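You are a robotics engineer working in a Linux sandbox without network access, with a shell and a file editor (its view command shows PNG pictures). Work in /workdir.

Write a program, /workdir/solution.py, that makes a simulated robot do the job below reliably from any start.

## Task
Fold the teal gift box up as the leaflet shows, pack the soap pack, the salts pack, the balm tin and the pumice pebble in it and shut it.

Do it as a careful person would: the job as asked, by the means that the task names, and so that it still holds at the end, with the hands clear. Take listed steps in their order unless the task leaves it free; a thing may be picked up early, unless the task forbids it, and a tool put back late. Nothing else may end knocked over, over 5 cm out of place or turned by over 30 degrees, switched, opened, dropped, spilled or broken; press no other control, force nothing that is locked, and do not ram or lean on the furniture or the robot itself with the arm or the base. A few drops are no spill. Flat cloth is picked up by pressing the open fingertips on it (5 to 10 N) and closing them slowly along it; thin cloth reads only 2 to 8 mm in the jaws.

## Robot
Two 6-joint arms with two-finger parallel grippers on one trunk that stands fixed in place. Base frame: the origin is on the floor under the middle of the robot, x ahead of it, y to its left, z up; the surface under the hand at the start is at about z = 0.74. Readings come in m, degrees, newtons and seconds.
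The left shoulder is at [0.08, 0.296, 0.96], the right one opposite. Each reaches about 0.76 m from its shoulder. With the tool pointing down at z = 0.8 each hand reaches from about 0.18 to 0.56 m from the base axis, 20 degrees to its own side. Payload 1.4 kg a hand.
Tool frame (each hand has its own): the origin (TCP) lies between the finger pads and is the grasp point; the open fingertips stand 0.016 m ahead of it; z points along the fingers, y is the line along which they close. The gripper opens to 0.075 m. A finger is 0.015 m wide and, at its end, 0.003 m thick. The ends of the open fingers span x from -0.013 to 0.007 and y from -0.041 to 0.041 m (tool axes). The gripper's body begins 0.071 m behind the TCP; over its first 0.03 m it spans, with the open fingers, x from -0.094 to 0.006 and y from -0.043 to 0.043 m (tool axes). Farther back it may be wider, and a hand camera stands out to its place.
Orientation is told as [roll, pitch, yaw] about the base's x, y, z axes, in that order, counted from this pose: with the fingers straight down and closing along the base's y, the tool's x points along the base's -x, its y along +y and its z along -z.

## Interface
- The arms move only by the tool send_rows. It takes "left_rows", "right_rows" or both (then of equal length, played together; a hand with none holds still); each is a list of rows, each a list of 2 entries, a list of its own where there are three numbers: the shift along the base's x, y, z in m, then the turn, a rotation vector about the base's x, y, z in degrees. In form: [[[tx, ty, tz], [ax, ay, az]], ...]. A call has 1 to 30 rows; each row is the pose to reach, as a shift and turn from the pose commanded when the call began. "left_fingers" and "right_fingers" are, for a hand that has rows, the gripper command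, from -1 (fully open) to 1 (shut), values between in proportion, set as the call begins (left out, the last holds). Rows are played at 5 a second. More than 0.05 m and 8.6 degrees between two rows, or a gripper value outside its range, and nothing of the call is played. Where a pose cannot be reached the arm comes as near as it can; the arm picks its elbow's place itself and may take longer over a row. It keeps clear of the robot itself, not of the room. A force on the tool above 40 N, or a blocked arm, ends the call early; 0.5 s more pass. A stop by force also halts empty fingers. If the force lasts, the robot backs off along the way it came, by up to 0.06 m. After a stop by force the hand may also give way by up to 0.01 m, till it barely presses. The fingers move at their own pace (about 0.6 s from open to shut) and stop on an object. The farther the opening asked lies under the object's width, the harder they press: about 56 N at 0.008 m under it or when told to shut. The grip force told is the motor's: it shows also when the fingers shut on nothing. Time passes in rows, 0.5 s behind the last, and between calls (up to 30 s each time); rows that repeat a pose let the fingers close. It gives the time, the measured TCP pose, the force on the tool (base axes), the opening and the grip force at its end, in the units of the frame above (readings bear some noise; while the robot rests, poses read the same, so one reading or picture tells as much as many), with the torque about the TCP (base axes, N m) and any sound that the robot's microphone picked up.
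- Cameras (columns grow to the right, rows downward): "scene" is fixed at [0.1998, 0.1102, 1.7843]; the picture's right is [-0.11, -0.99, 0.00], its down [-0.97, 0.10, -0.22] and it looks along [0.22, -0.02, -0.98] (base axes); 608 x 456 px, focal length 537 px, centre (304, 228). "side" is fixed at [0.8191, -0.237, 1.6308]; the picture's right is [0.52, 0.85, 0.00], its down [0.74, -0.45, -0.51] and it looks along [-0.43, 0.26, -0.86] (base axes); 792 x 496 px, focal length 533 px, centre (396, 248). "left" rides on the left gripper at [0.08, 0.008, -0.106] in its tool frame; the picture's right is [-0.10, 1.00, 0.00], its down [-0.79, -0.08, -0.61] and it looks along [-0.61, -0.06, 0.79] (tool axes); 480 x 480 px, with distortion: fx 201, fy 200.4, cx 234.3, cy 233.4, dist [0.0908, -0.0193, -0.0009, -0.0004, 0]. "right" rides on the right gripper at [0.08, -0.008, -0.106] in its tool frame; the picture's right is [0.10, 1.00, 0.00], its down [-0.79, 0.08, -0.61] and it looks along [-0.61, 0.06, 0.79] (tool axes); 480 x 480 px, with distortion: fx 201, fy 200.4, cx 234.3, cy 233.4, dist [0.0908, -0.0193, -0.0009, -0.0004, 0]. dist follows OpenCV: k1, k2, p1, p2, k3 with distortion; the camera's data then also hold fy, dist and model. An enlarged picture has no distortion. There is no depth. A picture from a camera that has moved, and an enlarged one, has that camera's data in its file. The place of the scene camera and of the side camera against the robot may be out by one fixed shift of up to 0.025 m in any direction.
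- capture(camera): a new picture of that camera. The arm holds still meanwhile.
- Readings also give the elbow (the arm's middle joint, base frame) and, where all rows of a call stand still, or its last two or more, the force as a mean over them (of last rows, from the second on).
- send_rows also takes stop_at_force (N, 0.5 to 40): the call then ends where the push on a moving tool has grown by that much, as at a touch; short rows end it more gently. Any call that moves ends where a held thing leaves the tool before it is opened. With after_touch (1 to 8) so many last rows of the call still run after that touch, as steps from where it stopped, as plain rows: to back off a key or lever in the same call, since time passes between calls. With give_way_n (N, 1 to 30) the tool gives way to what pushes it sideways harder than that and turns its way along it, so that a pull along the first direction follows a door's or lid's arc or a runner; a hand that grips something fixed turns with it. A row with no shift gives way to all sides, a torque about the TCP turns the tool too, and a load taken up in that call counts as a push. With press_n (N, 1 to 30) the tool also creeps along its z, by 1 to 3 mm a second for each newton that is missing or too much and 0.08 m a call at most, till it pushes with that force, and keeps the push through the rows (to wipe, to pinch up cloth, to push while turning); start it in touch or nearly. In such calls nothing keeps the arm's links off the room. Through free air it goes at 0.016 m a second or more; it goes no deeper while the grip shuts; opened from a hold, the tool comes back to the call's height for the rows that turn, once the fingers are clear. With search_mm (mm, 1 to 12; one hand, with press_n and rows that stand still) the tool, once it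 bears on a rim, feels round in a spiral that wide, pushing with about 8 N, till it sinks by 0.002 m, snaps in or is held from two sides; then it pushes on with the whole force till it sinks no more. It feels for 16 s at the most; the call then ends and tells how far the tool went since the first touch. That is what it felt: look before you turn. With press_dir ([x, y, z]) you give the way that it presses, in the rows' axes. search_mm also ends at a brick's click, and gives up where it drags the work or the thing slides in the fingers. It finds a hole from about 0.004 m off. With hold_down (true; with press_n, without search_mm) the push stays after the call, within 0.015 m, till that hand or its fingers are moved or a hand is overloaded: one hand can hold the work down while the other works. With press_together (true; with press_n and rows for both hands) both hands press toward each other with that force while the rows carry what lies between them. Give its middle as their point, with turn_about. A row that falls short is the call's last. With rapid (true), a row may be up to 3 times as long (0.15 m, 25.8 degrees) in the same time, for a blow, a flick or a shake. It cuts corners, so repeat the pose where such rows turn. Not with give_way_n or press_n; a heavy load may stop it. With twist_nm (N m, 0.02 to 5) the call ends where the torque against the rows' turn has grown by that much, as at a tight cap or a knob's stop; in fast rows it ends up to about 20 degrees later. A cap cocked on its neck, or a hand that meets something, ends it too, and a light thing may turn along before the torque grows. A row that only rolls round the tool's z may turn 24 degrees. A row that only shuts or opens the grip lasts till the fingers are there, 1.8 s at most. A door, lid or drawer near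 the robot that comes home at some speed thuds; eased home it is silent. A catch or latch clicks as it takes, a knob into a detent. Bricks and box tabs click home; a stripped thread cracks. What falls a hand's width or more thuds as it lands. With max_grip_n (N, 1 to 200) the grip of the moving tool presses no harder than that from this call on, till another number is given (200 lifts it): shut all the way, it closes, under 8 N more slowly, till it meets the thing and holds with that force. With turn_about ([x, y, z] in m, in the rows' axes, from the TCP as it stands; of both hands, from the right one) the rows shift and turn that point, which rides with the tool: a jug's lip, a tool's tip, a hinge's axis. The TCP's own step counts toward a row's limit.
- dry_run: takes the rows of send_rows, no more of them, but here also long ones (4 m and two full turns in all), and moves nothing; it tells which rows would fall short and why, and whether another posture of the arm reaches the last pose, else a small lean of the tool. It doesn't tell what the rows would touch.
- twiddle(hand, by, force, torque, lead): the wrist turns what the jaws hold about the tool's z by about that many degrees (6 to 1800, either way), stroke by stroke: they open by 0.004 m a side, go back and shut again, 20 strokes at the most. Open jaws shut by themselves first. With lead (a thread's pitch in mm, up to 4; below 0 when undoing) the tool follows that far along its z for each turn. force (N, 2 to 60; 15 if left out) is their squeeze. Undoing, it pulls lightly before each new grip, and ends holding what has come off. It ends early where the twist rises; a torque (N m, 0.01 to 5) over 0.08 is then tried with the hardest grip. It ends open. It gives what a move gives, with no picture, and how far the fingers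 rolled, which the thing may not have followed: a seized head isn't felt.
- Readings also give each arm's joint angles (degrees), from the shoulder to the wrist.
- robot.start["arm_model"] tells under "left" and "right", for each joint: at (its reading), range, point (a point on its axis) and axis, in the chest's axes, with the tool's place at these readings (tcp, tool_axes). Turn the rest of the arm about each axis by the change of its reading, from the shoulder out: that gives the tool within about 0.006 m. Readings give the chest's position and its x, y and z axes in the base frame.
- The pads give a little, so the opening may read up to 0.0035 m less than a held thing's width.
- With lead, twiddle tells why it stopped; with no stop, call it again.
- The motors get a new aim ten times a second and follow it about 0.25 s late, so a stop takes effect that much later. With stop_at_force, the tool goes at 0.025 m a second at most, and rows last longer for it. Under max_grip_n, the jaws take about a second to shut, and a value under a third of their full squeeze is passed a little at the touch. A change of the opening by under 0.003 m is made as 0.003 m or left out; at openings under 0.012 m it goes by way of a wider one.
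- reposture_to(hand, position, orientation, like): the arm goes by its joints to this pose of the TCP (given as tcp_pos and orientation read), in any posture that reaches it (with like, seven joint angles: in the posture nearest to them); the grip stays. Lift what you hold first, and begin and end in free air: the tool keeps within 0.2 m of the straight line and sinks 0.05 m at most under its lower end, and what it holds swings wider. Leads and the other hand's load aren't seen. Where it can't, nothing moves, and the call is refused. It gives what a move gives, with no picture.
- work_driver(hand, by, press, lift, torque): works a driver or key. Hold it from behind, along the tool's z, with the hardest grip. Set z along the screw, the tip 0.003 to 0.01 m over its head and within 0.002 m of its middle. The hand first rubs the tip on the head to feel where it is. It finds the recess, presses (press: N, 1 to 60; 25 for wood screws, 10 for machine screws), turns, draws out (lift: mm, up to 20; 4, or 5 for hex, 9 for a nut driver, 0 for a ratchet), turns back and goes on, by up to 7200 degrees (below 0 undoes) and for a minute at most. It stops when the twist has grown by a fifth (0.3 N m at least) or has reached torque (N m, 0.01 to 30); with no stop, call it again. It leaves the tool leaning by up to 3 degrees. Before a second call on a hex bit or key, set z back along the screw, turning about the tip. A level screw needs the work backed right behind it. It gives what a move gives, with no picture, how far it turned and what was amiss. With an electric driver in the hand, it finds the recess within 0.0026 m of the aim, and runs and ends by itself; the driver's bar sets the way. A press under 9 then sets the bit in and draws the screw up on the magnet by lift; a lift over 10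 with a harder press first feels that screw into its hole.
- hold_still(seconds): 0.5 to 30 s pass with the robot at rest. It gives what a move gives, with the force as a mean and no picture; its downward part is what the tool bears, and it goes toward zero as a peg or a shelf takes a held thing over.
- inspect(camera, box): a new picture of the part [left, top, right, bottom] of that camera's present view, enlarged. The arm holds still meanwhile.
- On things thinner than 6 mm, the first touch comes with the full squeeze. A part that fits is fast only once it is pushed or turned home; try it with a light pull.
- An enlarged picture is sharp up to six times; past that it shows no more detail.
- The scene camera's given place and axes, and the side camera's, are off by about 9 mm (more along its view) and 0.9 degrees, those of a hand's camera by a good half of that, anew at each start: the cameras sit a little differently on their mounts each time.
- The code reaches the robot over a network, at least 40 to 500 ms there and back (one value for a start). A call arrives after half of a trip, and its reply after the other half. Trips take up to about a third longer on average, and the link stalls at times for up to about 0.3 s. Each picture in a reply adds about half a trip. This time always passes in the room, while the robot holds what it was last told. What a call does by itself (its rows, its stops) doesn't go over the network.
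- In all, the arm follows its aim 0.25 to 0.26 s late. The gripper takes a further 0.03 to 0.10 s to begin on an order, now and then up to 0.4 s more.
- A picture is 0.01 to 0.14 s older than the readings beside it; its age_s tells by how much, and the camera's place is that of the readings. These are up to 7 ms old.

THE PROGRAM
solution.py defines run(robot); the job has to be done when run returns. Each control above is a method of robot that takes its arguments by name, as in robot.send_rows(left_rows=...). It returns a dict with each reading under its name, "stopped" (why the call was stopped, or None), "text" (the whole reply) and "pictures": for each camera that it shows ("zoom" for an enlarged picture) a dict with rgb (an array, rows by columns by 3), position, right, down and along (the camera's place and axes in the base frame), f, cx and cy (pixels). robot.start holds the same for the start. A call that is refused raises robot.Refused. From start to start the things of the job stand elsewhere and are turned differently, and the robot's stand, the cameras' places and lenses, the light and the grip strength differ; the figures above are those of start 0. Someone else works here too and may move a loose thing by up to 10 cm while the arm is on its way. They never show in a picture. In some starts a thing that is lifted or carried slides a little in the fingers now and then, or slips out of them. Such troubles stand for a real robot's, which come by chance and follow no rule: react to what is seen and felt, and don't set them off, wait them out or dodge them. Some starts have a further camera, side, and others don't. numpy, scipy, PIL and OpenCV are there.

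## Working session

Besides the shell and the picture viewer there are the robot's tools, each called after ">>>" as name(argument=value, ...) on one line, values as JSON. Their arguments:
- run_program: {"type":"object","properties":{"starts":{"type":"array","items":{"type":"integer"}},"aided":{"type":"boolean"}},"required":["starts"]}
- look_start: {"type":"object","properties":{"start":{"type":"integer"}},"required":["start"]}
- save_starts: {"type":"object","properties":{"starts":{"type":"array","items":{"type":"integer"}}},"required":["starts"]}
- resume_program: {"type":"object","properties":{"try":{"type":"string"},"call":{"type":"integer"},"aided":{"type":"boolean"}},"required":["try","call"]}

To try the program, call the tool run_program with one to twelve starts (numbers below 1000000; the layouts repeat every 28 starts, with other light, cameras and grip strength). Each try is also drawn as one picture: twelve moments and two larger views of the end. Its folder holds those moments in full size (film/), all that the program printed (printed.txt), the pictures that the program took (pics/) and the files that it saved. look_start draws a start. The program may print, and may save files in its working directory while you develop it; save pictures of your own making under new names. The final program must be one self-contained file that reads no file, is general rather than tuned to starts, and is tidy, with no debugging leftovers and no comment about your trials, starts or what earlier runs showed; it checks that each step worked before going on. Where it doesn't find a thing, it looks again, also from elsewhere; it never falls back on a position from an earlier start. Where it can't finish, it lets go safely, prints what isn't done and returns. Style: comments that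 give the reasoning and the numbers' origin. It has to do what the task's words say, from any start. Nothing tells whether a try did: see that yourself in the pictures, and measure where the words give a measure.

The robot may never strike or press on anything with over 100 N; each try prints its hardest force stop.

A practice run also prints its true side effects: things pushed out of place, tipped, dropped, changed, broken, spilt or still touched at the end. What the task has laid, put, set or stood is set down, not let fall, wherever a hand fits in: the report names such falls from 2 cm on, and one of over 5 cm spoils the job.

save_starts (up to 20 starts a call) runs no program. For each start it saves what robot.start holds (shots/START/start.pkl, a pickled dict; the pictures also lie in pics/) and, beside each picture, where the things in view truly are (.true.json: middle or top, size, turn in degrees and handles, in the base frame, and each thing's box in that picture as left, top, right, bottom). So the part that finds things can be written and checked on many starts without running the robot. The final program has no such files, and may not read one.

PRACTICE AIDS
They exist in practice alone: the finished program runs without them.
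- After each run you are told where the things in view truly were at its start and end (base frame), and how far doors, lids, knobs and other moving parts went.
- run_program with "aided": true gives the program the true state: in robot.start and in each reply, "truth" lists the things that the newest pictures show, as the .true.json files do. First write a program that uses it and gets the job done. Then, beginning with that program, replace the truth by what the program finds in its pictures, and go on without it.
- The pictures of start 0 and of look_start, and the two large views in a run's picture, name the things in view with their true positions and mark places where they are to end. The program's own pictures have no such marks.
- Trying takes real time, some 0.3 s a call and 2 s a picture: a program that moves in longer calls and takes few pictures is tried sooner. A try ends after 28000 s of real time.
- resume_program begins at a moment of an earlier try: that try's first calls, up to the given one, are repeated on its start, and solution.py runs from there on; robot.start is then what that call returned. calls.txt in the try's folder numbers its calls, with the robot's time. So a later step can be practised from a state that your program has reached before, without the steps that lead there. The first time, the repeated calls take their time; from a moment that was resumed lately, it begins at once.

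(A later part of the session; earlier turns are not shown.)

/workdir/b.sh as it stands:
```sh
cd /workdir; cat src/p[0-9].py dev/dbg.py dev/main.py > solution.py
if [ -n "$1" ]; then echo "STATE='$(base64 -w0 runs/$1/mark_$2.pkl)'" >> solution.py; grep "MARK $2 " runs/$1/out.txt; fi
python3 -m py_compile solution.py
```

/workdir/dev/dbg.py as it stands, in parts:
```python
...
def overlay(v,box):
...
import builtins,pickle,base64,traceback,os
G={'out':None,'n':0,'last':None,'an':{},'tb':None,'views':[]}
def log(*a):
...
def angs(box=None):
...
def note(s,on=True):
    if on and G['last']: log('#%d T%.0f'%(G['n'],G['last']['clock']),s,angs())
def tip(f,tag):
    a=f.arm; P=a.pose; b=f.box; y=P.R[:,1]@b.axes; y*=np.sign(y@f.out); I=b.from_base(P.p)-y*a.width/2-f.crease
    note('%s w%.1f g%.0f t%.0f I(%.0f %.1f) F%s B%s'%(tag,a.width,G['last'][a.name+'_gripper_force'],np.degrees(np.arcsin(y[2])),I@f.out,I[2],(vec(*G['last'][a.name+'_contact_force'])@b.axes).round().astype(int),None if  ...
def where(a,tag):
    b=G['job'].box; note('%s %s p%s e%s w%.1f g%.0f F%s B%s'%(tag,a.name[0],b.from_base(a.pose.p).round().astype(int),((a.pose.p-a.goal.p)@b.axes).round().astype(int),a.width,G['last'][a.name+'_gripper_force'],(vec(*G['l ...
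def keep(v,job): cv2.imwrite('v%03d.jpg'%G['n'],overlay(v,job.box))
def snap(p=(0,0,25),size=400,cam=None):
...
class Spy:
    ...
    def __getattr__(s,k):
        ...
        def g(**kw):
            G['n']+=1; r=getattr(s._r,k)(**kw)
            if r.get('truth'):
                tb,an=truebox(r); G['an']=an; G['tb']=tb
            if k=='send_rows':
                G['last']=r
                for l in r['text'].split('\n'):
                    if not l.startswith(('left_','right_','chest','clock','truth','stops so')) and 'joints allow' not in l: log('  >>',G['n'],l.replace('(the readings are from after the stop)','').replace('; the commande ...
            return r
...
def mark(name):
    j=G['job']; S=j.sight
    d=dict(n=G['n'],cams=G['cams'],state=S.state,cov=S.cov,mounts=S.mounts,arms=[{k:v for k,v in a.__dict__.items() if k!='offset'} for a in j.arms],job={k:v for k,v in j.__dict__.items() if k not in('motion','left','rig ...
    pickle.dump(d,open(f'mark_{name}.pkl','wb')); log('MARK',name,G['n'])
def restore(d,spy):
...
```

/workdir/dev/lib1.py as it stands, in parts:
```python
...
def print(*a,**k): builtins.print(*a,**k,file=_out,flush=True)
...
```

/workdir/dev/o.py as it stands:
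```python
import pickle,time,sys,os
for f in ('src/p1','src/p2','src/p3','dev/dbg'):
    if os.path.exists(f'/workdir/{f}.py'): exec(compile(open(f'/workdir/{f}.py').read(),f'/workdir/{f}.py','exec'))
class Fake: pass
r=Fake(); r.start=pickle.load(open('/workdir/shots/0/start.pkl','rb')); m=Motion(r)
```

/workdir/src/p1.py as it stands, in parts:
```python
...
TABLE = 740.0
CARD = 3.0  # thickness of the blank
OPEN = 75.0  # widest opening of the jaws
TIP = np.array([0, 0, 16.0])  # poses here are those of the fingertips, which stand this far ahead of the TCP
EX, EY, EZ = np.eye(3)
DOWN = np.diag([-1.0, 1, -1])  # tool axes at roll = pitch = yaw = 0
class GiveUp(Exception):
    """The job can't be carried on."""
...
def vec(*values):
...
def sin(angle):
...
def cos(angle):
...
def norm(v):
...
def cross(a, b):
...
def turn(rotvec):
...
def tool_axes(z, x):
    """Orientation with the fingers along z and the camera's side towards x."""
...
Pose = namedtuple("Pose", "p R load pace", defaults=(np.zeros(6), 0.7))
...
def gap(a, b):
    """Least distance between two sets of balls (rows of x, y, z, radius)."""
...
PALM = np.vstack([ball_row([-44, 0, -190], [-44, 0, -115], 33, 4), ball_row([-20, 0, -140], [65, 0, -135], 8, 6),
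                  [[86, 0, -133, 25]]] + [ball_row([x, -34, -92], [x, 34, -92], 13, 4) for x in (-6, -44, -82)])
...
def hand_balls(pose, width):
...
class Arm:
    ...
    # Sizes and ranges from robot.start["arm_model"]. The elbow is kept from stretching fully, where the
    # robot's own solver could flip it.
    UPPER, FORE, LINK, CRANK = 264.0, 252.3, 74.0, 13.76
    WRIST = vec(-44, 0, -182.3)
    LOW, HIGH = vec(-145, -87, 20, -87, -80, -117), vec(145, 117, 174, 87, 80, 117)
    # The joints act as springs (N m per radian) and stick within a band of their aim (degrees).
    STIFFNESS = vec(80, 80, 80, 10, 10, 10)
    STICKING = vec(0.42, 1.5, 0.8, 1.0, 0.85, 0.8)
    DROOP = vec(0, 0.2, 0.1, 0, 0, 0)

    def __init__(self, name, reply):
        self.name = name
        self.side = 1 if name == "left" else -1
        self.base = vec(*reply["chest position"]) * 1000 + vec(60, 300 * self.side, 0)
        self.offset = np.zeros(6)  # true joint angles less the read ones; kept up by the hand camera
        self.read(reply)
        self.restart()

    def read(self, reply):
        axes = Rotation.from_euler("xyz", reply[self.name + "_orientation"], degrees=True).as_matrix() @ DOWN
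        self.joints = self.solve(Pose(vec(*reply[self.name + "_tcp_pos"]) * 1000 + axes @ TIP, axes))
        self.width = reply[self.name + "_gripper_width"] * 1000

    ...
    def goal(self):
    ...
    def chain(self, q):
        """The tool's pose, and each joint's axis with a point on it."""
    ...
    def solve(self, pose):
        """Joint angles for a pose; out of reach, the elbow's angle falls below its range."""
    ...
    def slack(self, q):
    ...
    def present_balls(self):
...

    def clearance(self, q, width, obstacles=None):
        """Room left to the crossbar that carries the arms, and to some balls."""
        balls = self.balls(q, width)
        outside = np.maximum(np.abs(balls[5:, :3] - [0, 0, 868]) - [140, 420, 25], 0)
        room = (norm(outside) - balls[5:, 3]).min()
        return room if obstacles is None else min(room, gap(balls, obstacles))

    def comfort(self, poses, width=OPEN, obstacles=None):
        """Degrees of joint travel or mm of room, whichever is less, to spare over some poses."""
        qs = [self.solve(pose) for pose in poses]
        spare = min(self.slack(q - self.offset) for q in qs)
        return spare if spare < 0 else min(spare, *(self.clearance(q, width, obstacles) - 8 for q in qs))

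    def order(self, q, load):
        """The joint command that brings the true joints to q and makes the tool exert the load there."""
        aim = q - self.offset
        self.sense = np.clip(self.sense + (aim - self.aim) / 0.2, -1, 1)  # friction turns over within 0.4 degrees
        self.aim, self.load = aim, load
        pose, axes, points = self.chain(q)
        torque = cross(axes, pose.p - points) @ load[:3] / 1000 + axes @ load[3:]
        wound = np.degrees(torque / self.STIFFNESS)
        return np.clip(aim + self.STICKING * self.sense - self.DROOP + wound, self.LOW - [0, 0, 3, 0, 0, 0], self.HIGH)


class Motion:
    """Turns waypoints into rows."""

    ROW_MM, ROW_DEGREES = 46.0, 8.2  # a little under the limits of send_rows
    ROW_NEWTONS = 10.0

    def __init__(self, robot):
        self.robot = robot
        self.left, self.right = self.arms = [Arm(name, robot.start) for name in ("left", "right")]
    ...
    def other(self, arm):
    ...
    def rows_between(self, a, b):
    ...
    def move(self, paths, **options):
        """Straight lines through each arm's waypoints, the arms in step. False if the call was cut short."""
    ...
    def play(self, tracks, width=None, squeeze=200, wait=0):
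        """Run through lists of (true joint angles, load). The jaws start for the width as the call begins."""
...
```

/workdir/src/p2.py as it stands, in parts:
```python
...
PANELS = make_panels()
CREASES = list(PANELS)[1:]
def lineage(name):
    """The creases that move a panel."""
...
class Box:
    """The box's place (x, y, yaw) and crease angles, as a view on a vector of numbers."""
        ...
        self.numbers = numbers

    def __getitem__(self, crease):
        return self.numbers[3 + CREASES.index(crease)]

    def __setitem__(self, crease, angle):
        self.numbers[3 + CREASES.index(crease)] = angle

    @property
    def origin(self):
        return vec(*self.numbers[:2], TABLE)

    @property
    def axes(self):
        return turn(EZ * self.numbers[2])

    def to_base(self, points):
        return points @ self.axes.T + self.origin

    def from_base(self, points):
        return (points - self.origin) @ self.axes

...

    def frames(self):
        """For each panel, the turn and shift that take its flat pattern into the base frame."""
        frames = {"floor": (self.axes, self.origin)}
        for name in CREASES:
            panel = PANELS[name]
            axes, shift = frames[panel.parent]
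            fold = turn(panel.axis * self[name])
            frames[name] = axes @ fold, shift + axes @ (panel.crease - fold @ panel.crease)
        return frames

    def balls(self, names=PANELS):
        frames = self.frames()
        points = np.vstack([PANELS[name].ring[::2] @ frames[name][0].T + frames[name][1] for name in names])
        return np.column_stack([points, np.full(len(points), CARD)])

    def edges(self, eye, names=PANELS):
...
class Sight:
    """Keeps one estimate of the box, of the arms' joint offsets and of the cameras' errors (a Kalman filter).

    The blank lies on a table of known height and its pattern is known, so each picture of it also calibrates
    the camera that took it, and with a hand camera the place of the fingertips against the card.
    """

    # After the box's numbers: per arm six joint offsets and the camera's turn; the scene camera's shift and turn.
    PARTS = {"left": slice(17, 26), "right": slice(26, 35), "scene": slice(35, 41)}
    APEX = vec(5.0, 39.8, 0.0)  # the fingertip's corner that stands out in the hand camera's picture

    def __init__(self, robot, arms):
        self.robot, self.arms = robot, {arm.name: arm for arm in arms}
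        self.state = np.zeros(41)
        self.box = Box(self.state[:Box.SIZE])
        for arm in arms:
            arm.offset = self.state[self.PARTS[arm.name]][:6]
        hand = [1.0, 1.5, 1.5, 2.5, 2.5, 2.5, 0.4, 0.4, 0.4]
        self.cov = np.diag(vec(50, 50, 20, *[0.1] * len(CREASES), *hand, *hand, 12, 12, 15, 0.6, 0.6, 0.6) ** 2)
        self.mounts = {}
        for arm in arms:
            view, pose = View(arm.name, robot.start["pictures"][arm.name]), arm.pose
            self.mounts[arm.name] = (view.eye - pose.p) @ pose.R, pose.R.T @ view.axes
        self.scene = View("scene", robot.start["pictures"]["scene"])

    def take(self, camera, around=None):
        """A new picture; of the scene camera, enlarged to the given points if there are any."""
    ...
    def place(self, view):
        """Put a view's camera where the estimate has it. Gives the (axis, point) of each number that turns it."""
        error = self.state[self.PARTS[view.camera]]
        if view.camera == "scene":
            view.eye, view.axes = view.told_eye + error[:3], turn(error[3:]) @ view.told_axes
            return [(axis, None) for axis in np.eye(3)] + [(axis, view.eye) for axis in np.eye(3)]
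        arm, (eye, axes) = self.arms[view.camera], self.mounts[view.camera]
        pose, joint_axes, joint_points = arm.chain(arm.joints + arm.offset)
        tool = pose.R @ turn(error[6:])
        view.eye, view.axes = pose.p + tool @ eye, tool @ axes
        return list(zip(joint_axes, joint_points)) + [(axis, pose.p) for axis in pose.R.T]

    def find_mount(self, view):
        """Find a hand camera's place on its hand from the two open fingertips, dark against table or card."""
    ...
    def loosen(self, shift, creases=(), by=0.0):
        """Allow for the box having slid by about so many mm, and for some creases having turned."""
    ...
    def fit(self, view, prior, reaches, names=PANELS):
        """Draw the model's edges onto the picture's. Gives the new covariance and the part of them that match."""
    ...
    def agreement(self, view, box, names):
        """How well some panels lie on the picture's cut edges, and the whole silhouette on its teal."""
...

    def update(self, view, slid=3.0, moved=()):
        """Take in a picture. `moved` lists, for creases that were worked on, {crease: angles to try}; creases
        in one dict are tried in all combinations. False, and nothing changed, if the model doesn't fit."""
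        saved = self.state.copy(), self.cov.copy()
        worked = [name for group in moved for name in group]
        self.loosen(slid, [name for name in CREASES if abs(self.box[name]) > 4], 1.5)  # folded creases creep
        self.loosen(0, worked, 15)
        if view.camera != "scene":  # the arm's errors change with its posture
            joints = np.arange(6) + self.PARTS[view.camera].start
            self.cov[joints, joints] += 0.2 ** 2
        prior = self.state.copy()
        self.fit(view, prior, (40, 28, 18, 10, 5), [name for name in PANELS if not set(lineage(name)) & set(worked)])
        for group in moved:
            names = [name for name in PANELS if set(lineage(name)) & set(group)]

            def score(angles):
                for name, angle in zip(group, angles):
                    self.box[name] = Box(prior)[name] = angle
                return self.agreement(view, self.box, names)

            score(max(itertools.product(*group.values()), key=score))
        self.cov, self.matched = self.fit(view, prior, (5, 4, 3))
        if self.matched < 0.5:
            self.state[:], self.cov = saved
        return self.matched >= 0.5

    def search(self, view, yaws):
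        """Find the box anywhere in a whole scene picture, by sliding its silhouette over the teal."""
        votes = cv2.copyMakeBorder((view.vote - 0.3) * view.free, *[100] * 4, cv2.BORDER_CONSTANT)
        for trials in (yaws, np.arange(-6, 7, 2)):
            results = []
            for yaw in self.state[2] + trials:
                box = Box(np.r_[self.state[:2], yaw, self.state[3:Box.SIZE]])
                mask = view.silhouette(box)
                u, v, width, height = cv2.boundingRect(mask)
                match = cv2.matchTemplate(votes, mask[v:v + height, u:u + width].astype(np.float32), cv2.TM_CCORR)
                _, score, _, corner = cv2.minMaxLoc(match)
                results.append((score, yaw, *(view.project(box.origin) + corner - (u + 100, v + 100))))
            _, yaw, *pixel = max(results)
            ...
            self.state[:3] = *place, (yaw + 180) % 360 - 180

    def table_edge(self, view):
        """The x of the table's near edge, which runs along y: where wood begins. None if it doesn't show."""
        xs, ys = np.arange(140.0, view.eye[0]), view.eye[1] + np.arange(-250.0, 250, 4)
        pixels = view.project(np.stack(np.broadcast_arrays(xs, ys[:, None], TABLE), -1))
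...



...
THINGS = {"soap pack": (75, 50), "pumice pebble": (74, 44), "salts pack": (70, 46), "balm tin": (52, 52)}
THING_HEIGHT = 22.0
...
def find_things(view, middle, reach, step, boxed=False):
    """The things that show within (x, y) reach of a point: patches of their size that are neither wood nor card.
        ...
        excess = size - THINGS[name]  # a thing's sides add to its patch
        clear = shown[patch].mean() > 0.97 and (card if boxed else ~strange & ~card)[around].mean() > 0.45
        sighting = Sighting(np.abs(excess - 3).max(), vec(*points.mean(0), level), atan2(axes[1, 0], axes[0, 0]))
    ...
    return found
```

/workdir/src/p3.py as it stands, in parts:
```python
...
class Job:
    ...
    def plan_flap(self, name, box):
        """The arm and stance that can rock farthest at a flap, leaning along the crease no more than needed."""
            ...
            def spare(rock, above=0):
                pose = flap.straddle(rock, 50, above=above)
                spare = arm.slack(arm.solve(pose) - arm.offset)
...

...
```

```bash
cd /workdir && python3 - <<'E'
import re
s=open('src/p1.py').read()
a=s.index("    def clearance("); b=s.index("class Motion")
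s=s[:a]+'''    def clearance(self, q, width, obstacles=None):
        """Room left to the crossbar that carries the arms, and to some balls."""
        balls, pose = self.balls(q, width), self.chain(q)[0]
        guarded = np.vstack([balls[5:], np.column_stack([self.GUARD[:, :3] @ pose.R.T + pose.p, self.GUARD[:, 3]])])
        outside = np.maximum(np.abs(guarded[:, :3] - self.shift - [0, 0, 855]) - [150, 420, 38], 0)
        room = (norm(outside) - guarded[:, 3]).min()
        return room if obstacles is None else min(room, gap(balls, obstacles) - 10)

    def comfort(self, poses, width=OPEN, obstacles=None):
        """Degrees of joint travel or mm of room, whichever is less, to spare over some poses."""
        qs = [self.solve(pose) for pose in poses]
        spare = min(self.slack(q - self.offset) for q in qs)
        if spare < 0:
            return spare
        return min(spare, *(self.clearance(q - self.offset + self.wound(q, pose.load), width, obstacles) - 3
                            for q, pose in zip(qs, poses)))

    def wound(self, q, load):
        """How far the joints' springs must be wound up for the tool to exert a load."""
        pose, axes, points = self.chain(q)
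        return np.degrees((cross(axes, pose.p - points) @ load[:3] / 1000 + axes @ load[3:]) / self.STIFFNESS)

    def order(self, q, load):
        """The joint command that brings the true joints to q and makes the tool exert the load there."""
        aim = q - self.offset
        self.sense = np.clip(self.sense + (aim - self.aim) / 0.2, -1, 1)  # friction turns over within 0.4 degrees
        self.aim, self.load = aim, load
        command = aim + self.STICKING * self.sense - self.DROOP + self.wound(q, load)
        return np.clip(command, self.LOW - [0, 0, 3, 0, 0, 0], self.HIGH)


'''+s[b:]
s=s.replace('''        self.base = vec(*reply["chest position"]) * 1000 + vec(60, 300 * self.side, 0)
        self.offset = np.zeros(6)  # true joint angles less the read ones; kept up by the hand camera
''','''        self.mount = vec(*reply["chest position"]) * 1000 + vec(60, 300 * self.side, 0)
        # True joint angles less the read ones, and what the arm's flexing adds; both kept up by the hand camera.
        self.offset, self.shift = np.zeros(6), np.zeros(3)
''').replace('''* 1000 + axes @ TIP, axes))''','''* 1000 + self.shift + axes @ TIP, axes))''').replace('''    @property
    def pose(self):''','''    @property
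    def base(self):
        return self.mount + self.shift

    @property
    def pose(self):''').replace('''    DROOP = vec(0, 0.2, 0.1, 0, 0, 0)
''','''    DROOP = vec(0, 0.2, 0.1, 0, 0, 0)
    # The robot keeps these balls round palm and camera off its body; dry_run tells where it begins to refuse.
    GUARD = np.array([[-41.0, 0, -75, 85], [85, 0, -127, 32]])
''')
open('src/p1.py','w').write(s)

s=open('src/p2.py').read()
s=s.replace('''    # After the box's numbers: per arm six joint offsets and the camera's turn; the scene camera's shift and turn.
    PARTS = {"left": slice(17, 26), "right": slice(26, 35), "scene": slice(35, 41)}''','''    # After the box's numbers: for each camera its arm's six joint offsets, if it has one, its shift and its turn.
    PARTS = {"left": slice(17, 29), "right": slice(29, 41), "scene": slice(41, 47)}''')
s=s.replace("np.zeros(41)","np.zeros(47)").replace('''            arm.offset = self.state[self.PARTS[arm.name]][:6]
        hand = [1.0, 1.5, 1.5, 2.5, 2.5, 2.5, 0.4, 0.4, 0.4]''','''            arm.offset, arm.shift, _ = np.split(self.state[self.PARTS[arm.name]], [6, 9])
        hand = [1.0, 1.5, 1.5, 2.5, 2.5, 2.5, 4, 4, 4, 0.4, 0.4, 0.4]
        self.postures = {arm.name: arm.joints for arm in arms}  # at each arm's last picture''')
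s=s.replace('''        if view.camera == "scene":
            view.eye, view.axes = view.told_eye + error[:3], turn(error[3:]) @ view.told_axes
            return [(axis, None) for axis in np.eye(3)] + [(axis, view.eye) for axis in np.eye(3)]''','''        shifts = [(axis, None) for axis in np.eye(3)]
        if view.camera == "scene":
            view.eye, view.axes = view.told_eye + error[:3], turn(error[3:]) @ view.told_axes
            return shifts + [(axis, view.eye) for axis in np.eye(3)]''').replace("turn(error[6:])","turn(error[9:])").replace("joint_points)) + [(axis","joint_points)) + shifts + [(axis")
a=s.index("    def update("); b=s.index("    def search(")
s=s[:a]+'''    def update(self, view, slid=0.3, moved=()):
        """Take in a picture. `moved` holds, for each part that was worked on, a list of {crease: angle} to try.

        False, and nothing changed, if the model doesn't fit.
        """
        saved = self.state.copy(), self.cov.copy()
        worked = [name for shapes in moved for name in shapes[0]]
        self.loosen(slid, [name for name in CREASES if abs(self.box[name]) > 4], 1.5)  # folded creases creep
        self.loosen(0, worked, 8)
        if view.camera != "scene":  # the arm's errors change with its posture
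            joints, errors = self.arms[view.camera].joints, np.arange(9) + self.PARTS[view.camera].start
            change = 0.2 + min(np.abs(joints - self.postures[view.camera]).max() / 40, 1)
            self.cov[errors, errors] += change * vec(*[0.25] * 6, 1.5, 1.5, 1.5) ** 2
            self.postures[view.camera] = joints
        prior = self.state.copy()
        self.fit(view, prior, (40, 28, 18, 10, 5), [name for name in PANELS if not set(lineage(name)) & set(worked)])
        for shapes in moved:
            names = [name for name in PANELS if set(lineage(name)) & set(shapes[0])]

            def score(shape):
                for name, angle in shape.items():
                    self.box[name] = Box(prior)[name] = angle
                return self.agreement(view, self.box, names)

            score(max(shapes, key=score))
        self.cov, self.matched = self.fit(view, prior, (5, 4, 3))
        if self.matched < 0.5:
            self.state[:], self.cov = saved
            self.place(view)
        return self.matched >= 0.5

'''+s[b:]
s=s.replace("xs, ys = np.arange(140.0, view.eye[0]), view.eye[1] + np.arange(-250.0, 250, 4)","xs, ys = np.arange(150.0, 380), np.arange(-450.0, 450, 4)").replace("~strange & ~card)[around]","~strange & (vote < -0.2))[around]")
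open('src/p2.py','w').write(s)
E
cat > dev/t1.py <<'E'
exec(open('/workdir/dev/o.py').read())
j=Job(r)
for edge,xs in ((200,(370,385,400,420)),(None,(385,400,420,450))):
  for x in xs:
    j.edge=edge or x-101.5-20
    for y in (0,70,140):
        b=Box(np.r_[x,y,0,np.zeros(14)]); o=''
        for n in('far side','near side','far wing','near wing','lid flap'):
            f=j.plan_flap(n,b); o+=' | '+('%s %3d %3d..%d'%(f.arm.name[0],f.lean,f.first,f.last) if f else 'none         ')
        print(round(j.edge),x,y,o)
E
sed -i 's/pose = flap.straddle(rock, 50, above=above)/pose = flap.straddle(rock, 50, 0 if above else 24, above=above)/' src/p3.py; time python3 dev/t1.py
```

```text
200 370 0  | l -12  -3..55 | l -12  -3..30 | r   0  -3..55 | r  24  -3..55 | r   0  -3..55
200 370 70  | l   0  -3..55 | r   0  -3..30 | r   0  -3..55 | l  36  -3..55 | r   0  -3..55
200 370 140  | l   0  -3..55 | r -36  -3..55 | r   0  -3..55 | r  12  -3..40 | r   0  -3..55
200 385 0  | l -12  -3..55 | l   0  -3..30 | r   0  -3..55 | r -24  -3..55 | r   0  -3..55
200 385 70  | l   0  -3..55 | r -36  -3..55 | r   0  -3..55 | l  36  -3..55 | r   0  -3..55
200 385 140  | l   0  -3..55 | r -36  -3..55 | r   0  -3..55 | l  36  -3..55 | r   0  -3..55
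200 400 0  | r  12  -3..55 | l   0  -3..40 | r   0  -3..55 | r -24  -3..55 | r   0  -3..55
200 400 70  | l   0  -3..55 | r -36  -3..55 | r   0  -3..55 | r -24  -3..55 | r   0  -3..55
200 400 140  | l   0  -3..55 | l  24  -3..55 | r   0  -3..55 | l  36  -3..55 | r  12  -3..55
200 420 0  | r  12  -3..55 | l  36  -3..55 | r   0  -3..55 | r -12  -3..50 | r   0  -3..55
200 420 70  | l   0  -3..55 | l  24  -3..55 | r   0  -3..55 | r -24  -3..55 | r   0  -3..55
200 420 140  | l   0  -3..55 | l  24  -3..55 | r   0  -3..55 | r -24  -3..55 | r  12  -3..55
264 385 0  | l -12  -3..55 | l   0 -10..30 | r   0  -3..55 | r  24 -20..50 | r   0  -3..55
264 385 70  | l   0  -3..55 | r -36 -10..55 | r   0  -3..55 | l  36 -15..55 | r   0  -3..55
264 385 140  | l   0  -3..55 | r -36 -10..55 | r   0  -3..55 | l  36 -15..55 | r   0  -3..55
278 400 0  | r  12  -3..55 | l   0  -3..40 | r   0  -3..55 | r -24 -20..55 | r   0  -3..55
278 400 70  | l   0  -3..55 | r -36 -15..55 | r   0  -3..55 | r -24  -3..55 | r   0  -3..55
278 400 140  | l   0  -3..55 | r -36 -15..55 | r   0  -3..55 | l  36 -15..55 | r  12  -3..55
298 420 0  | r  12  -3..55 | l  36 -20..55 | r   0  -3..55 | r -12 -10..50 | r   0  -3..55
298 420 70  | l   0  -3..55 | r -36 -20..55 | r   0  -3..55 | r -24 -15..55 | r   0  -3..55
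298 420 140  | l   0  -3..55 | l  24 -10..55 | r   0  -3..55 | l  36 -20..55 | r  12  -3..55
328 450 0  | l -36  -3..30 | l  36 -20..50 | r   0  -3..55 | r -12 -20..45 | r   0  -3..55
328 450 70  | l -24  -3..55 | l  24 -20..50 | r   0  -3..55 | r -24 -20..50 | r   0  -3..55
328 450 140  | l -12  -3..55 | l  24 -20..50 | r  12  -3..55 | r -24 -20..50 | r  12  -3..55
real	0m13.953s
user	0m13.904s
sys	0m0.083s
```

```bash
cd /workdir && python3 - <<'E'
s=open('src/p2.py').read()
s=s.replace('''    def frames(self):
''','''    def copy(self, shape=(), place=None):
        """This box with some creases at other angles, or at another place."""
        box = Box(np.r_[self.numbers[:3] if place is None else place, self.numbers[3:]])
        for name in shape:
            box[name] = shape[name]
        return box

    def on(self, name, p, axes):
        """A pose that rides on a panel, given in the flat pattern."""
        fold, shift = self.frames()[name]
        return Pose(fold @ p + shift, fold @ axes)

    def frames(self):
''').replace('''        return np.column_stack([points, np.full(len(points), CARD)])
''','''        points = np.vstack([points[points[:, 2] > TABLE + 8], [0, 0, 0]])  # never empty
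        return np.column_stack([points, np.full(len(points), CARD)])
''').replace('''    def balls(self, names=PANELS):
''','''    def balls(self, names=PANELS):
        """The outlines of some panels where they stand above the table."""
''')
open('src/p2.py','w').write(s)
E
cat > src/p3.py <<'E'

# ----------------------------------------------------------------------------------------------- the job

def folded(name, angle):
    """The crease angles with a flap at an angle. The inner wall shares its angle with the narrow wall top."""
    return {"wall top": angle / 2, name: angle / 2} if name == "inner wall" else {name: angle}


def shapes(name, angles):
    return [folded(name, angle) for angle in angles]


class Flap:
    """One hand's poses at a flap, in the plane across its crease.

    The jaws straddle the flap: the inner fingertip is on the box's side of the crease, the outer pad at the free
    edge. `rock` leans the hand towards the box; `lean` tilts it along the crease, which only helps the reach.
    """

    def __init__(self, box, name, arm, along, facing, lean):
        self.box, self.name, self.arm, self.lean = box, name, arm, lean
        panel = PANELS[next(iter(folded(name, 0)))]
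        self.out = panel.out
        self.crease = panel.crease + panel.axis * along
        self.length = ((PANELS[name].corners - self.crease) @ self.out).max()
        self.facing = panel.axis * facing
        self.first, self.last = -3.0, 0.0  # how far the hand may rock

    @property
    def angle(self):
        return sum(self.box[crease] for crease in folded(self.name, 0))

    def ray(self, angle):
        return self.out * cos(angle) + EZ * sin(angle)

    def axes(self, rock):
        return turn(self.ray(rock) * self.lean) @ tool_axes(self.ray(rock - 90), self.facing)

    def straddle(self, rock, width, press=0.0, inside=0.0, above=0.0, pace=0.7, both=False):
        """The inner tip `inside` the crease, pressing; with `both`, the outer tip bears a quarter of that."""
        tip = self.crease - self.out * inside + EZ * (above + CARD / 2)
        jaw, corner = self.ray(rock) * width, self.ray(rock + 90) * 5 * abs(sin(self.lean))
        return self.box.pose(tip + jaw / 2 + corner, self.axes(rock), -EZ * press, tip + both * jaw / 4, pace=pace)

    def by_faces(self, angle, radius, press=0.0, torque=0.0, pace=0.7, box=None):
        """The flap between the pads, at this angle, with the tips `radius` from the crease."""
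        box = (box or self.box).copy(folded(self.name, angle))
        pose = box.on(self.name, self.crease + self.out * radius, self.axes(-90))
        return pose._replace(load=np.r_[-EZ * press, box.axes @ cross(self.out, EZ) * torque], pace=pace)


class Job:
    def __init__(self, robot):
        self.motion = Motion(robot)
        self.left, self.right = self.arms = self.motion.arms
        self.sight = Sight(robot, self.arms)
        self.box = self.sight.box
        self.edge = None  # x of the table's near edge
        self.things = {}  # the last sighting of each thing that is still on the table

    # ------------------------------------------------------------------------------------ getting about

    def go(self, arm, *poses, **options):
        return self.motion.move({arm: poses}, **options)

    def rest_pose(self, arm):
        return Pose(vec(270, 480 * arm.side, 940), turn(EZ * 40 * arm.side) @ DOWN)

    def route(self, arm, goal, width):
        """Joint angles that lead up, across and down to a pose, by the lowest way that is clear."""
        start = arm.goal
        others, card = self.motion.other(arm).present_balls(), self.box.balls()
        rest = arm.solve(self.rest_pose(arm))

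        def column(pose, height):
            """Straight up from a pose, drawing in towards the shoulder where the arm is too short for that."""
            qs = []
            for z in np.linspace(pose.p[2], max(pose.p[2], height), 2 + int(max(height - pose.p[2], 0) / 40)):
                q = arm.solve(Pose(vec(*pose.p[:2], z), pose.R))
                qs.append(np.clip(q, arm.LOW + arm.offset, arm.HIGH + arm.offset))
            return qs if pose.p[2] < height else qs[:1]

        def across(a, b):
            rows = self.motion.rows_between(arm.chain(a)[0], arm.chain(b)[0])
            return list(np.linspace(a, b, 2 + int(max(rows / 0.8, np.abs(b - a).max() / 7))))[1:]

        best = None
        for detour, height in itertools.product((False, True), (75, 120, 180, 260)):
            up, down = column(start, TABLE + height), column(goal, TABLE + height)[::-1]
            middle = across(up[-1], rest) + across(rest, down[0]) if detour else across(up[-1], down[0])
            room = 99
            for q in middle[:-1]:
                balls = arm.balls(q, width)
                room = min(room, arm.clearance(q, width, others) + 8, gap(balls, card),
                           (balls[:, 2] - balls[:, 3]).min() - TABLE - THING_HEIGHT)
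            if best is None or room > best[0] + 3:
                best = room, up[1:] + middle + down[1:]
            if room > 15:
                break
        note("route %s %.0f" % (arm.name, best[0]), best[0] < 10)  #D
        return [(q, np.zeros(6)) for q in best[1]]

    def travel(self, arm, goal, width=OPEN):
        for _ in range(3):
            if self.motion.play({arm: self.route(arm, goal, max(width or 0, arm.width))}, width):
                return
        raise GiveUp(f"the {arm.name} arm does not get to where it is needed")

    def park(self, *arms):
        for arm in arms:
            if norm(arm.goal.p - self.rest_pose(arm).p) > 40:
                self.travel(arm, self.rest_pose(arm), None)

    def obstacles(self, box, but=()):
        """The things on the table and the raised panels, but for those that hang on some creases, as balls."""
        balls = [box.balls([name for name in PANELS if not set(lineage(name)) & set(but)])]
        for name, thing in self.things.items():
            grid = np.array(list(itertools.product((-1, 0, 1), (-1, 1), (0,)))) * (vec(*THINGS[name], 0) / 2 - 10)
            balls.append(np.column_stack([grid @ turn(EZ * thing.yaw).T + thing.place + EZ * 9, np.full(6, 13)]))
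        return np.vstack(balls)

    def room(self, arm, pose, width, obstacles, others=None):
        """What is to spare in a pose: joint travel, and room to the robot, the table and the obstacles."""
        spare = arm.comfort([pose], width, others)
        if spare < 0:
            return spare
        hand = hand_balls(pose, width)
        palm = hand[:len(PALM)]
        return min(spare, (palm[:, 2] - palm[:, 3]).min() - TABLE - 4, gap(hand, obstacles))

    # ------------------------------------------------------------------------------------------ looking

    def look(self, arm, slid=0.3, moved=()):
        view = self.sight.take(arm.name)
        if not self.sight.update(view, slid, moved):
            note("LOST %.2f" % self.sight.matched)  #D
            keep(view, self, "lost")  #D
            scene = self.sight.take("scene")
            self.sight.search(scene, np.arange(-60, 61, 6))
            if not (self.sight.update(scene, 30, moved) | self.sight.update(view, 10, moved)):
                raise GiveUp("the box is not seen in the shape it should have")
        keep(view, self)  #D
        return view

    def survey(self):
        """Find the things on the table in enlarged pictures of its two halves."""
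        self.park(*self.arms)
        self.things = {}
        for side in (1, -1):
            middle, reach = vec(480, side * 350), vec(290, 330)
            corners = [vec(*middle + reach * signs, TABLE) for signs in itertools.product((-1, 1), repeat=2)]
            for name, thing in find_things(self.sight.take("scene", np.array(corners)), middle, reach, 2).items():
                if thing.misfit <= self.things.get(name, thing).misfit:
                    self.things[name] = thing
        seen(self.things)  #D

    def find_blank(self):
        self.park(*self.arms)
        self.box.numbers[:2] = 450, 0
        for _ in range(3):
            scene = self.sight.take("scene")
            self.sight.search(scene, np.arange(-180, 180, 6))
            if self.sight.update(scene, 30):
                break
        else:
            raise GiveUp("the flat blank is not in view")
        for x, y, z, yaw in ((400, 240, 940, 0), (330, 170, 930, -75), (400, 290, 880, -95)):
            self.motion.move({arm: [Pose(vec(x, y * arm.side, z), turn(EZ * yaw * arm.side) @ DOWN, pace=0.9)]
                              for arm in self.arms}, width=OPEN)
            for arm in self.arms:
                view = self.sight.take(arm.name)
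                self.sight.find_mount(view)
                self.sight.update(view)
        self.sight.place(scene)
        self.edge = self.sight.table_edge(scene) or 150.0
        note("edge %s B%s" % (self.edge, berr()))  #D

    # ----------------------------------------------------------------------------------- moving the box

    def places(self):
        """Where the box can lie square to the table's edge and between the things."""
        ys = sorted([(thing.place[1] - self.box.origin[1]) for thing in self.things.values()] + [-650, 400])
        low = self.box.origin[1] + max(y for y in ys if y < 0) + 405
        high = self.box.origin[1] + min(y for y in ys if y > 0) - 235
        low, high = min(low, (low + high) / 2), max(high, (low + high) / 2)
        xs = [x for x in (400, 420, 440) if x > self.edge + 125] + [self.edge + 120] * (self.edge > 255)
        return [(x, y, 0) for x in xs for y in np.unique(np.clip((50, 90, 130), low, high))]

    def carry(self, place):
        """Slide the box by its inner wall, which the left arm can reach wherever the blank lies."""
        flap = self.plan_flap("inner wall", self.box)
        if flap is None:
            raise GiveUp("the box is out of reach")
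        radius = self.seize(flap)
        for _ in range(3):
            start = self.box.numbers[:3].copy()
            if (np.abs(start - place) < (4, 10, 1.5)).all():
                break
            self.go(flap.arm, *[flap.by_faces(90, radius, pace=0.35, box=self.box.copy(place=step))
                                for step in np.linspace(start, place, 5)[1:]], wait=1)
            self.box.numbers[:3] = place
            self.look(flap.arm, 10, [shapes("inner wall", range(70, 110, 4))])
            note("carried %s to %s B%s" % (self.box.numbers[:3], np.round(place), berr()))  #D
        self.let_go(flap, radius)

    # -------------------------------------------------------------------------------------------- flaps

    def plan_flap(self, name, box):
        """The arm and stance that can rock farthest at a flap, leaning along the crease no more than needed."""
        obstacles = self.obstacles(box, folded(name, 0))
        plans = []
        spots = {"side": (-50, 0, 50), "wing": (-20, 20), "wall": (-22, 0, 22), "flap": (-40, 0, 40)}[name[-4:]]
        for arm, along, facing, lean in itertools.product(self.arms, spots, (1, -1), (0, 12, -12, 24, -24, 36, -36)):
            flap = Flap(box, name, arm, along, facing, lean)

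            def free(rock):
                return self.room(arm, flap.straddle(rock, flap.length, 24), flap.length, obstacles) > 2

            # The outer fingertip has to come down either on the table or, with the flap's edge, well beyond it.
            inland = box.to_base(flap.crease + flap.out * flap.length)[0] - self.edge
            room = min(self.room(arm, flap.straddle(0, flap.length + 22, inside=10, above=above), flap.length + 22,
                                 obstacles) for above in (0, 35))
            if room < 2 or -9 < inland < 16 or inland < 8 - flap.length or not free(-3):
                continue
            flap.last = max(itertools.takewhile(free, (20, 30, 40, 45, 50, 55, 60)), default=0)
            if inland < 0:  # the outer finger can dip below the table's top
                flap.first = min(itertools.takewhile(free, (-10, -15, -20)), default=-3)
            flap.merit = min(flap.last, 55) - 0.3 * flap.first - 0.3 * abs(lean) + 0.3 * min(room, 15) - 0.01 * abs(along)
            plans.append(flap)
        return max(plans, key=lambda flap: flap.merit, default=None)

    def stance(self, name, *later):
        """A good stance at a flap. If there is none, the box goes where it suits this flap and the later ones."""
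        def merit(place):
            flaps = [self.plan_flap(each, self.box.copy(place=place)) for each in (name, *later)]
            merits = [flap.merit if flap else 0 for flap in flaps]
            return 2 * merits[0] + sum(merits)

        for _ in range(3):
            flap = self.plan_flap(name, self.box)
            if flap and flap.last >= 45 and abs(self.box.numbers[2]) < 6:
                return flap
            self.carry(max(self.places(), key=merit))
        raise GiveUp(f"no arm can work at the {name}")

    def stroke(self, flap, wide):
        """Bend a flap up from the table. The inner tip pins the card beside the crease, the outer pad squeezes
        the flap's edge against it, and the hand rocks about the inner tip, taking the edge along by friction."""
        arm, first, both = flap.arm, flap.first, flap.first > -5
        self.go(arm, flap.straddle(first, wide, 0, 10, 10), flap.straddle(first, wide, 0, 10, pace=0.15),
                flap.straddle(first, wide, 24, 10, both=both), width=wide)
        tip(flap, "down")  #D
        span = flap.length * cos(flap.angle - first)
        self.go(arm, flap.straddle(first, span + 3, 24, 3, both=both), width=span - 1, wait=2)
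        tip(flap, "pinch")  #D
        self.go(arm, *[flap.straddle(rock, span, 24) for rock in np.linspace(first, min(flap.last, 55), 10)],
                width=span - 14, squeeze=15)
        tip(flap, "rock")  #D
        rock = min(flap.last, 55)
        self.go(arm, flap.straddle(rock, span, 4))
        self.go(arm, flap.straddle(rock, wide, 2), width=wide, wait=1)
        self.go(arm, flap.straddle(rock, wide, inside=5, above=12))
        self.look(arm, 5, [shapes(flap.name, range(0, 76, 3))])

    def seize(self, flap):
        """Get a flap upright between the pads. Gives how far the fingertips are from its crease."""
        arm, wide = flap.arm, min(flap.length + 22, OPEN)
        note("flap %s %s c%s f%s lean %d %d..%d" % (flap.name, arm.name, flap.crease[:2], flap.facing[:2], flap.lean, flap.first, flap.last))  #D
        self.park(self.motion.other(arm))
        self.travel(arm, flap.straddle(0, wide, inside=10, above=max(35, flap.length * sin(flap.angle) + 10)), wide)
        self.look(arm)
        for _ in range(10):
            if flap.angle < 30:  # any flatter, and the closing jaws would only jam it
                self.stroke(flap, wide)
                continue
            inside, height = (OPEN - flap.length * cos(flap.angle)) / 2, flap.length * sin(flap.angle)
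            self.go(arm, flap.straddle(0, OPEN, inside=inside, above=20),
                    flap.straddle(0, OPEN, inside=inside, above=3, pace=0.3), width=OPEN)
            self.go(arm, flap.by_faces(90, max(flap.length - height + 5, 16), pace=0.25), width=0, wait=2)
            tip(flap, "grasp")  #D
            if 1 < arm.width < 6:
                return arm.pose.p[2] - flap.by_faces(90, 20).p[2] + 20
            self.let_go(flap, 20)
        raise GiveUp(f"the {flap.name} does not come up from the table")

    def let_go(self, flap, radius):
        self.go(flap.arm, flap.by_faces(90, radius), width=OPEN, wait=1)
        self.go(flap.arm, flap.by_faces(90, flap.length + 15))
        self.look(flap.arm, 8, [shapes(flap.name, range(0, 125, 3))])
        tip(flap, "free")  #D

    def fold_flap(self, flap, most):
        """Fold a flap over as far as the hand can lean, so that it springs back to about upright."""
        radius, top = self.seize(flap), min(90 + flap.last, most)
        self.go(flap.arm, *[flap.by_faces(angle, radius, 2, 0.15) for angle in np.linspace(90, top, 8)], wait=2)
        tip(flap, "over")  #D
        self.go(flap.arm, *[flap.by_faces(angle, radius) for angle in np.linspace(top, 90, 4)])
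        self.let_go(flap, radius)

E
python3 - <<'E'
s=open('/workdir/dev/dbg.py').read()
s=s.replace("def keep(v,job): cv2.imwrite('v%03d.jpg'%G['n'],overlay(v,job.box))","""def keep(v,job,t=''): cv2.imwrite('v%03d%s.jpg'%(G['n'],t),overlay(v,job.box))
def berr(): return None if G['tb'] is None else (G['tb']-G['job'].box.numbers[:3]).round().astype(int)
def seen(f): note('things '+' '.join('%s%s'%(n[:2],(np.r_[t.place[:2]-vec(*G['T'][n]['centre'][:2])*1000,(t.yaw-G['T'][n]['yaw']+90)%180-90] if n in G['T'] else np.r_[t.place[:2],t.yaw]).round().astype(int)) for n,t in f.items()))""")
s=s.replace("'views':[]","'T':{}").replace("G['an']=an; G['tb']=tb","G['an']=an; G['tb']=tb; G['T'].update({t['name']:t for t in r['truth']})")
s=s.replace("I=b.from_base(P.p)-y*a.width/2-f.crease","I=b.from_base(P.p)-y*a.width/2-f.crease-[0,0,1.5]")
s=s.replace("""' F%s B%s'%""","XX").replace("note('%s w%.1f g%.0f t%.0f I(%.0f %.1f) F%s B%s'%(tag,a.width,G['last'][a.name+'_gripper_force'],np.degrees(np.arcsin(y[2])),I@f.out,I[2],(vec(*G['last'][a.name+'_contact_force'])@b.axes).round().astype(int),None if G['tb'] is None else (G['tb']-b.numbers[:3]).round().astype(int)))","note('%s w%.0f g%.0f t%.0f I(%.0f %.0f)%s'%(tag,a.width,G['last'][a.name+'_gripper_force'],np.degrees(np.arcsin(y[2])),I@f.out,I[2],' B%s'%berr() if tag=='free' else ''))")
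s=s.replace("log('#%d T%.0f'%(G['n'],G['last']['clock']),s,angs())","log(G['n'],s,angs())").replace("if k!='offset'","if k not in('offset','shift')").replace("log('MARK',name,G['n'])","log('MARK',name,G['n'],'T%.0f'%G['last']['clock'])")
open('/workdir/dev/dbg.py','w').write(s)
E
cat > dev/main.py <<'E'
def main(j):
    j.find_blank(); j.survey(); mark('a')
    j.fold_flap(j.stance('far side','near side'),133); mark('b')
    j.fold_flap(j.stance('near side'),133); mark('c')
E
sed -i 's/\[self.edge + 120\] \* (self.edge > 255)/[self.edge + 120] * int(self.edge > 255)/' src/p3.py
./b.sh
```

```text
(no output)
```

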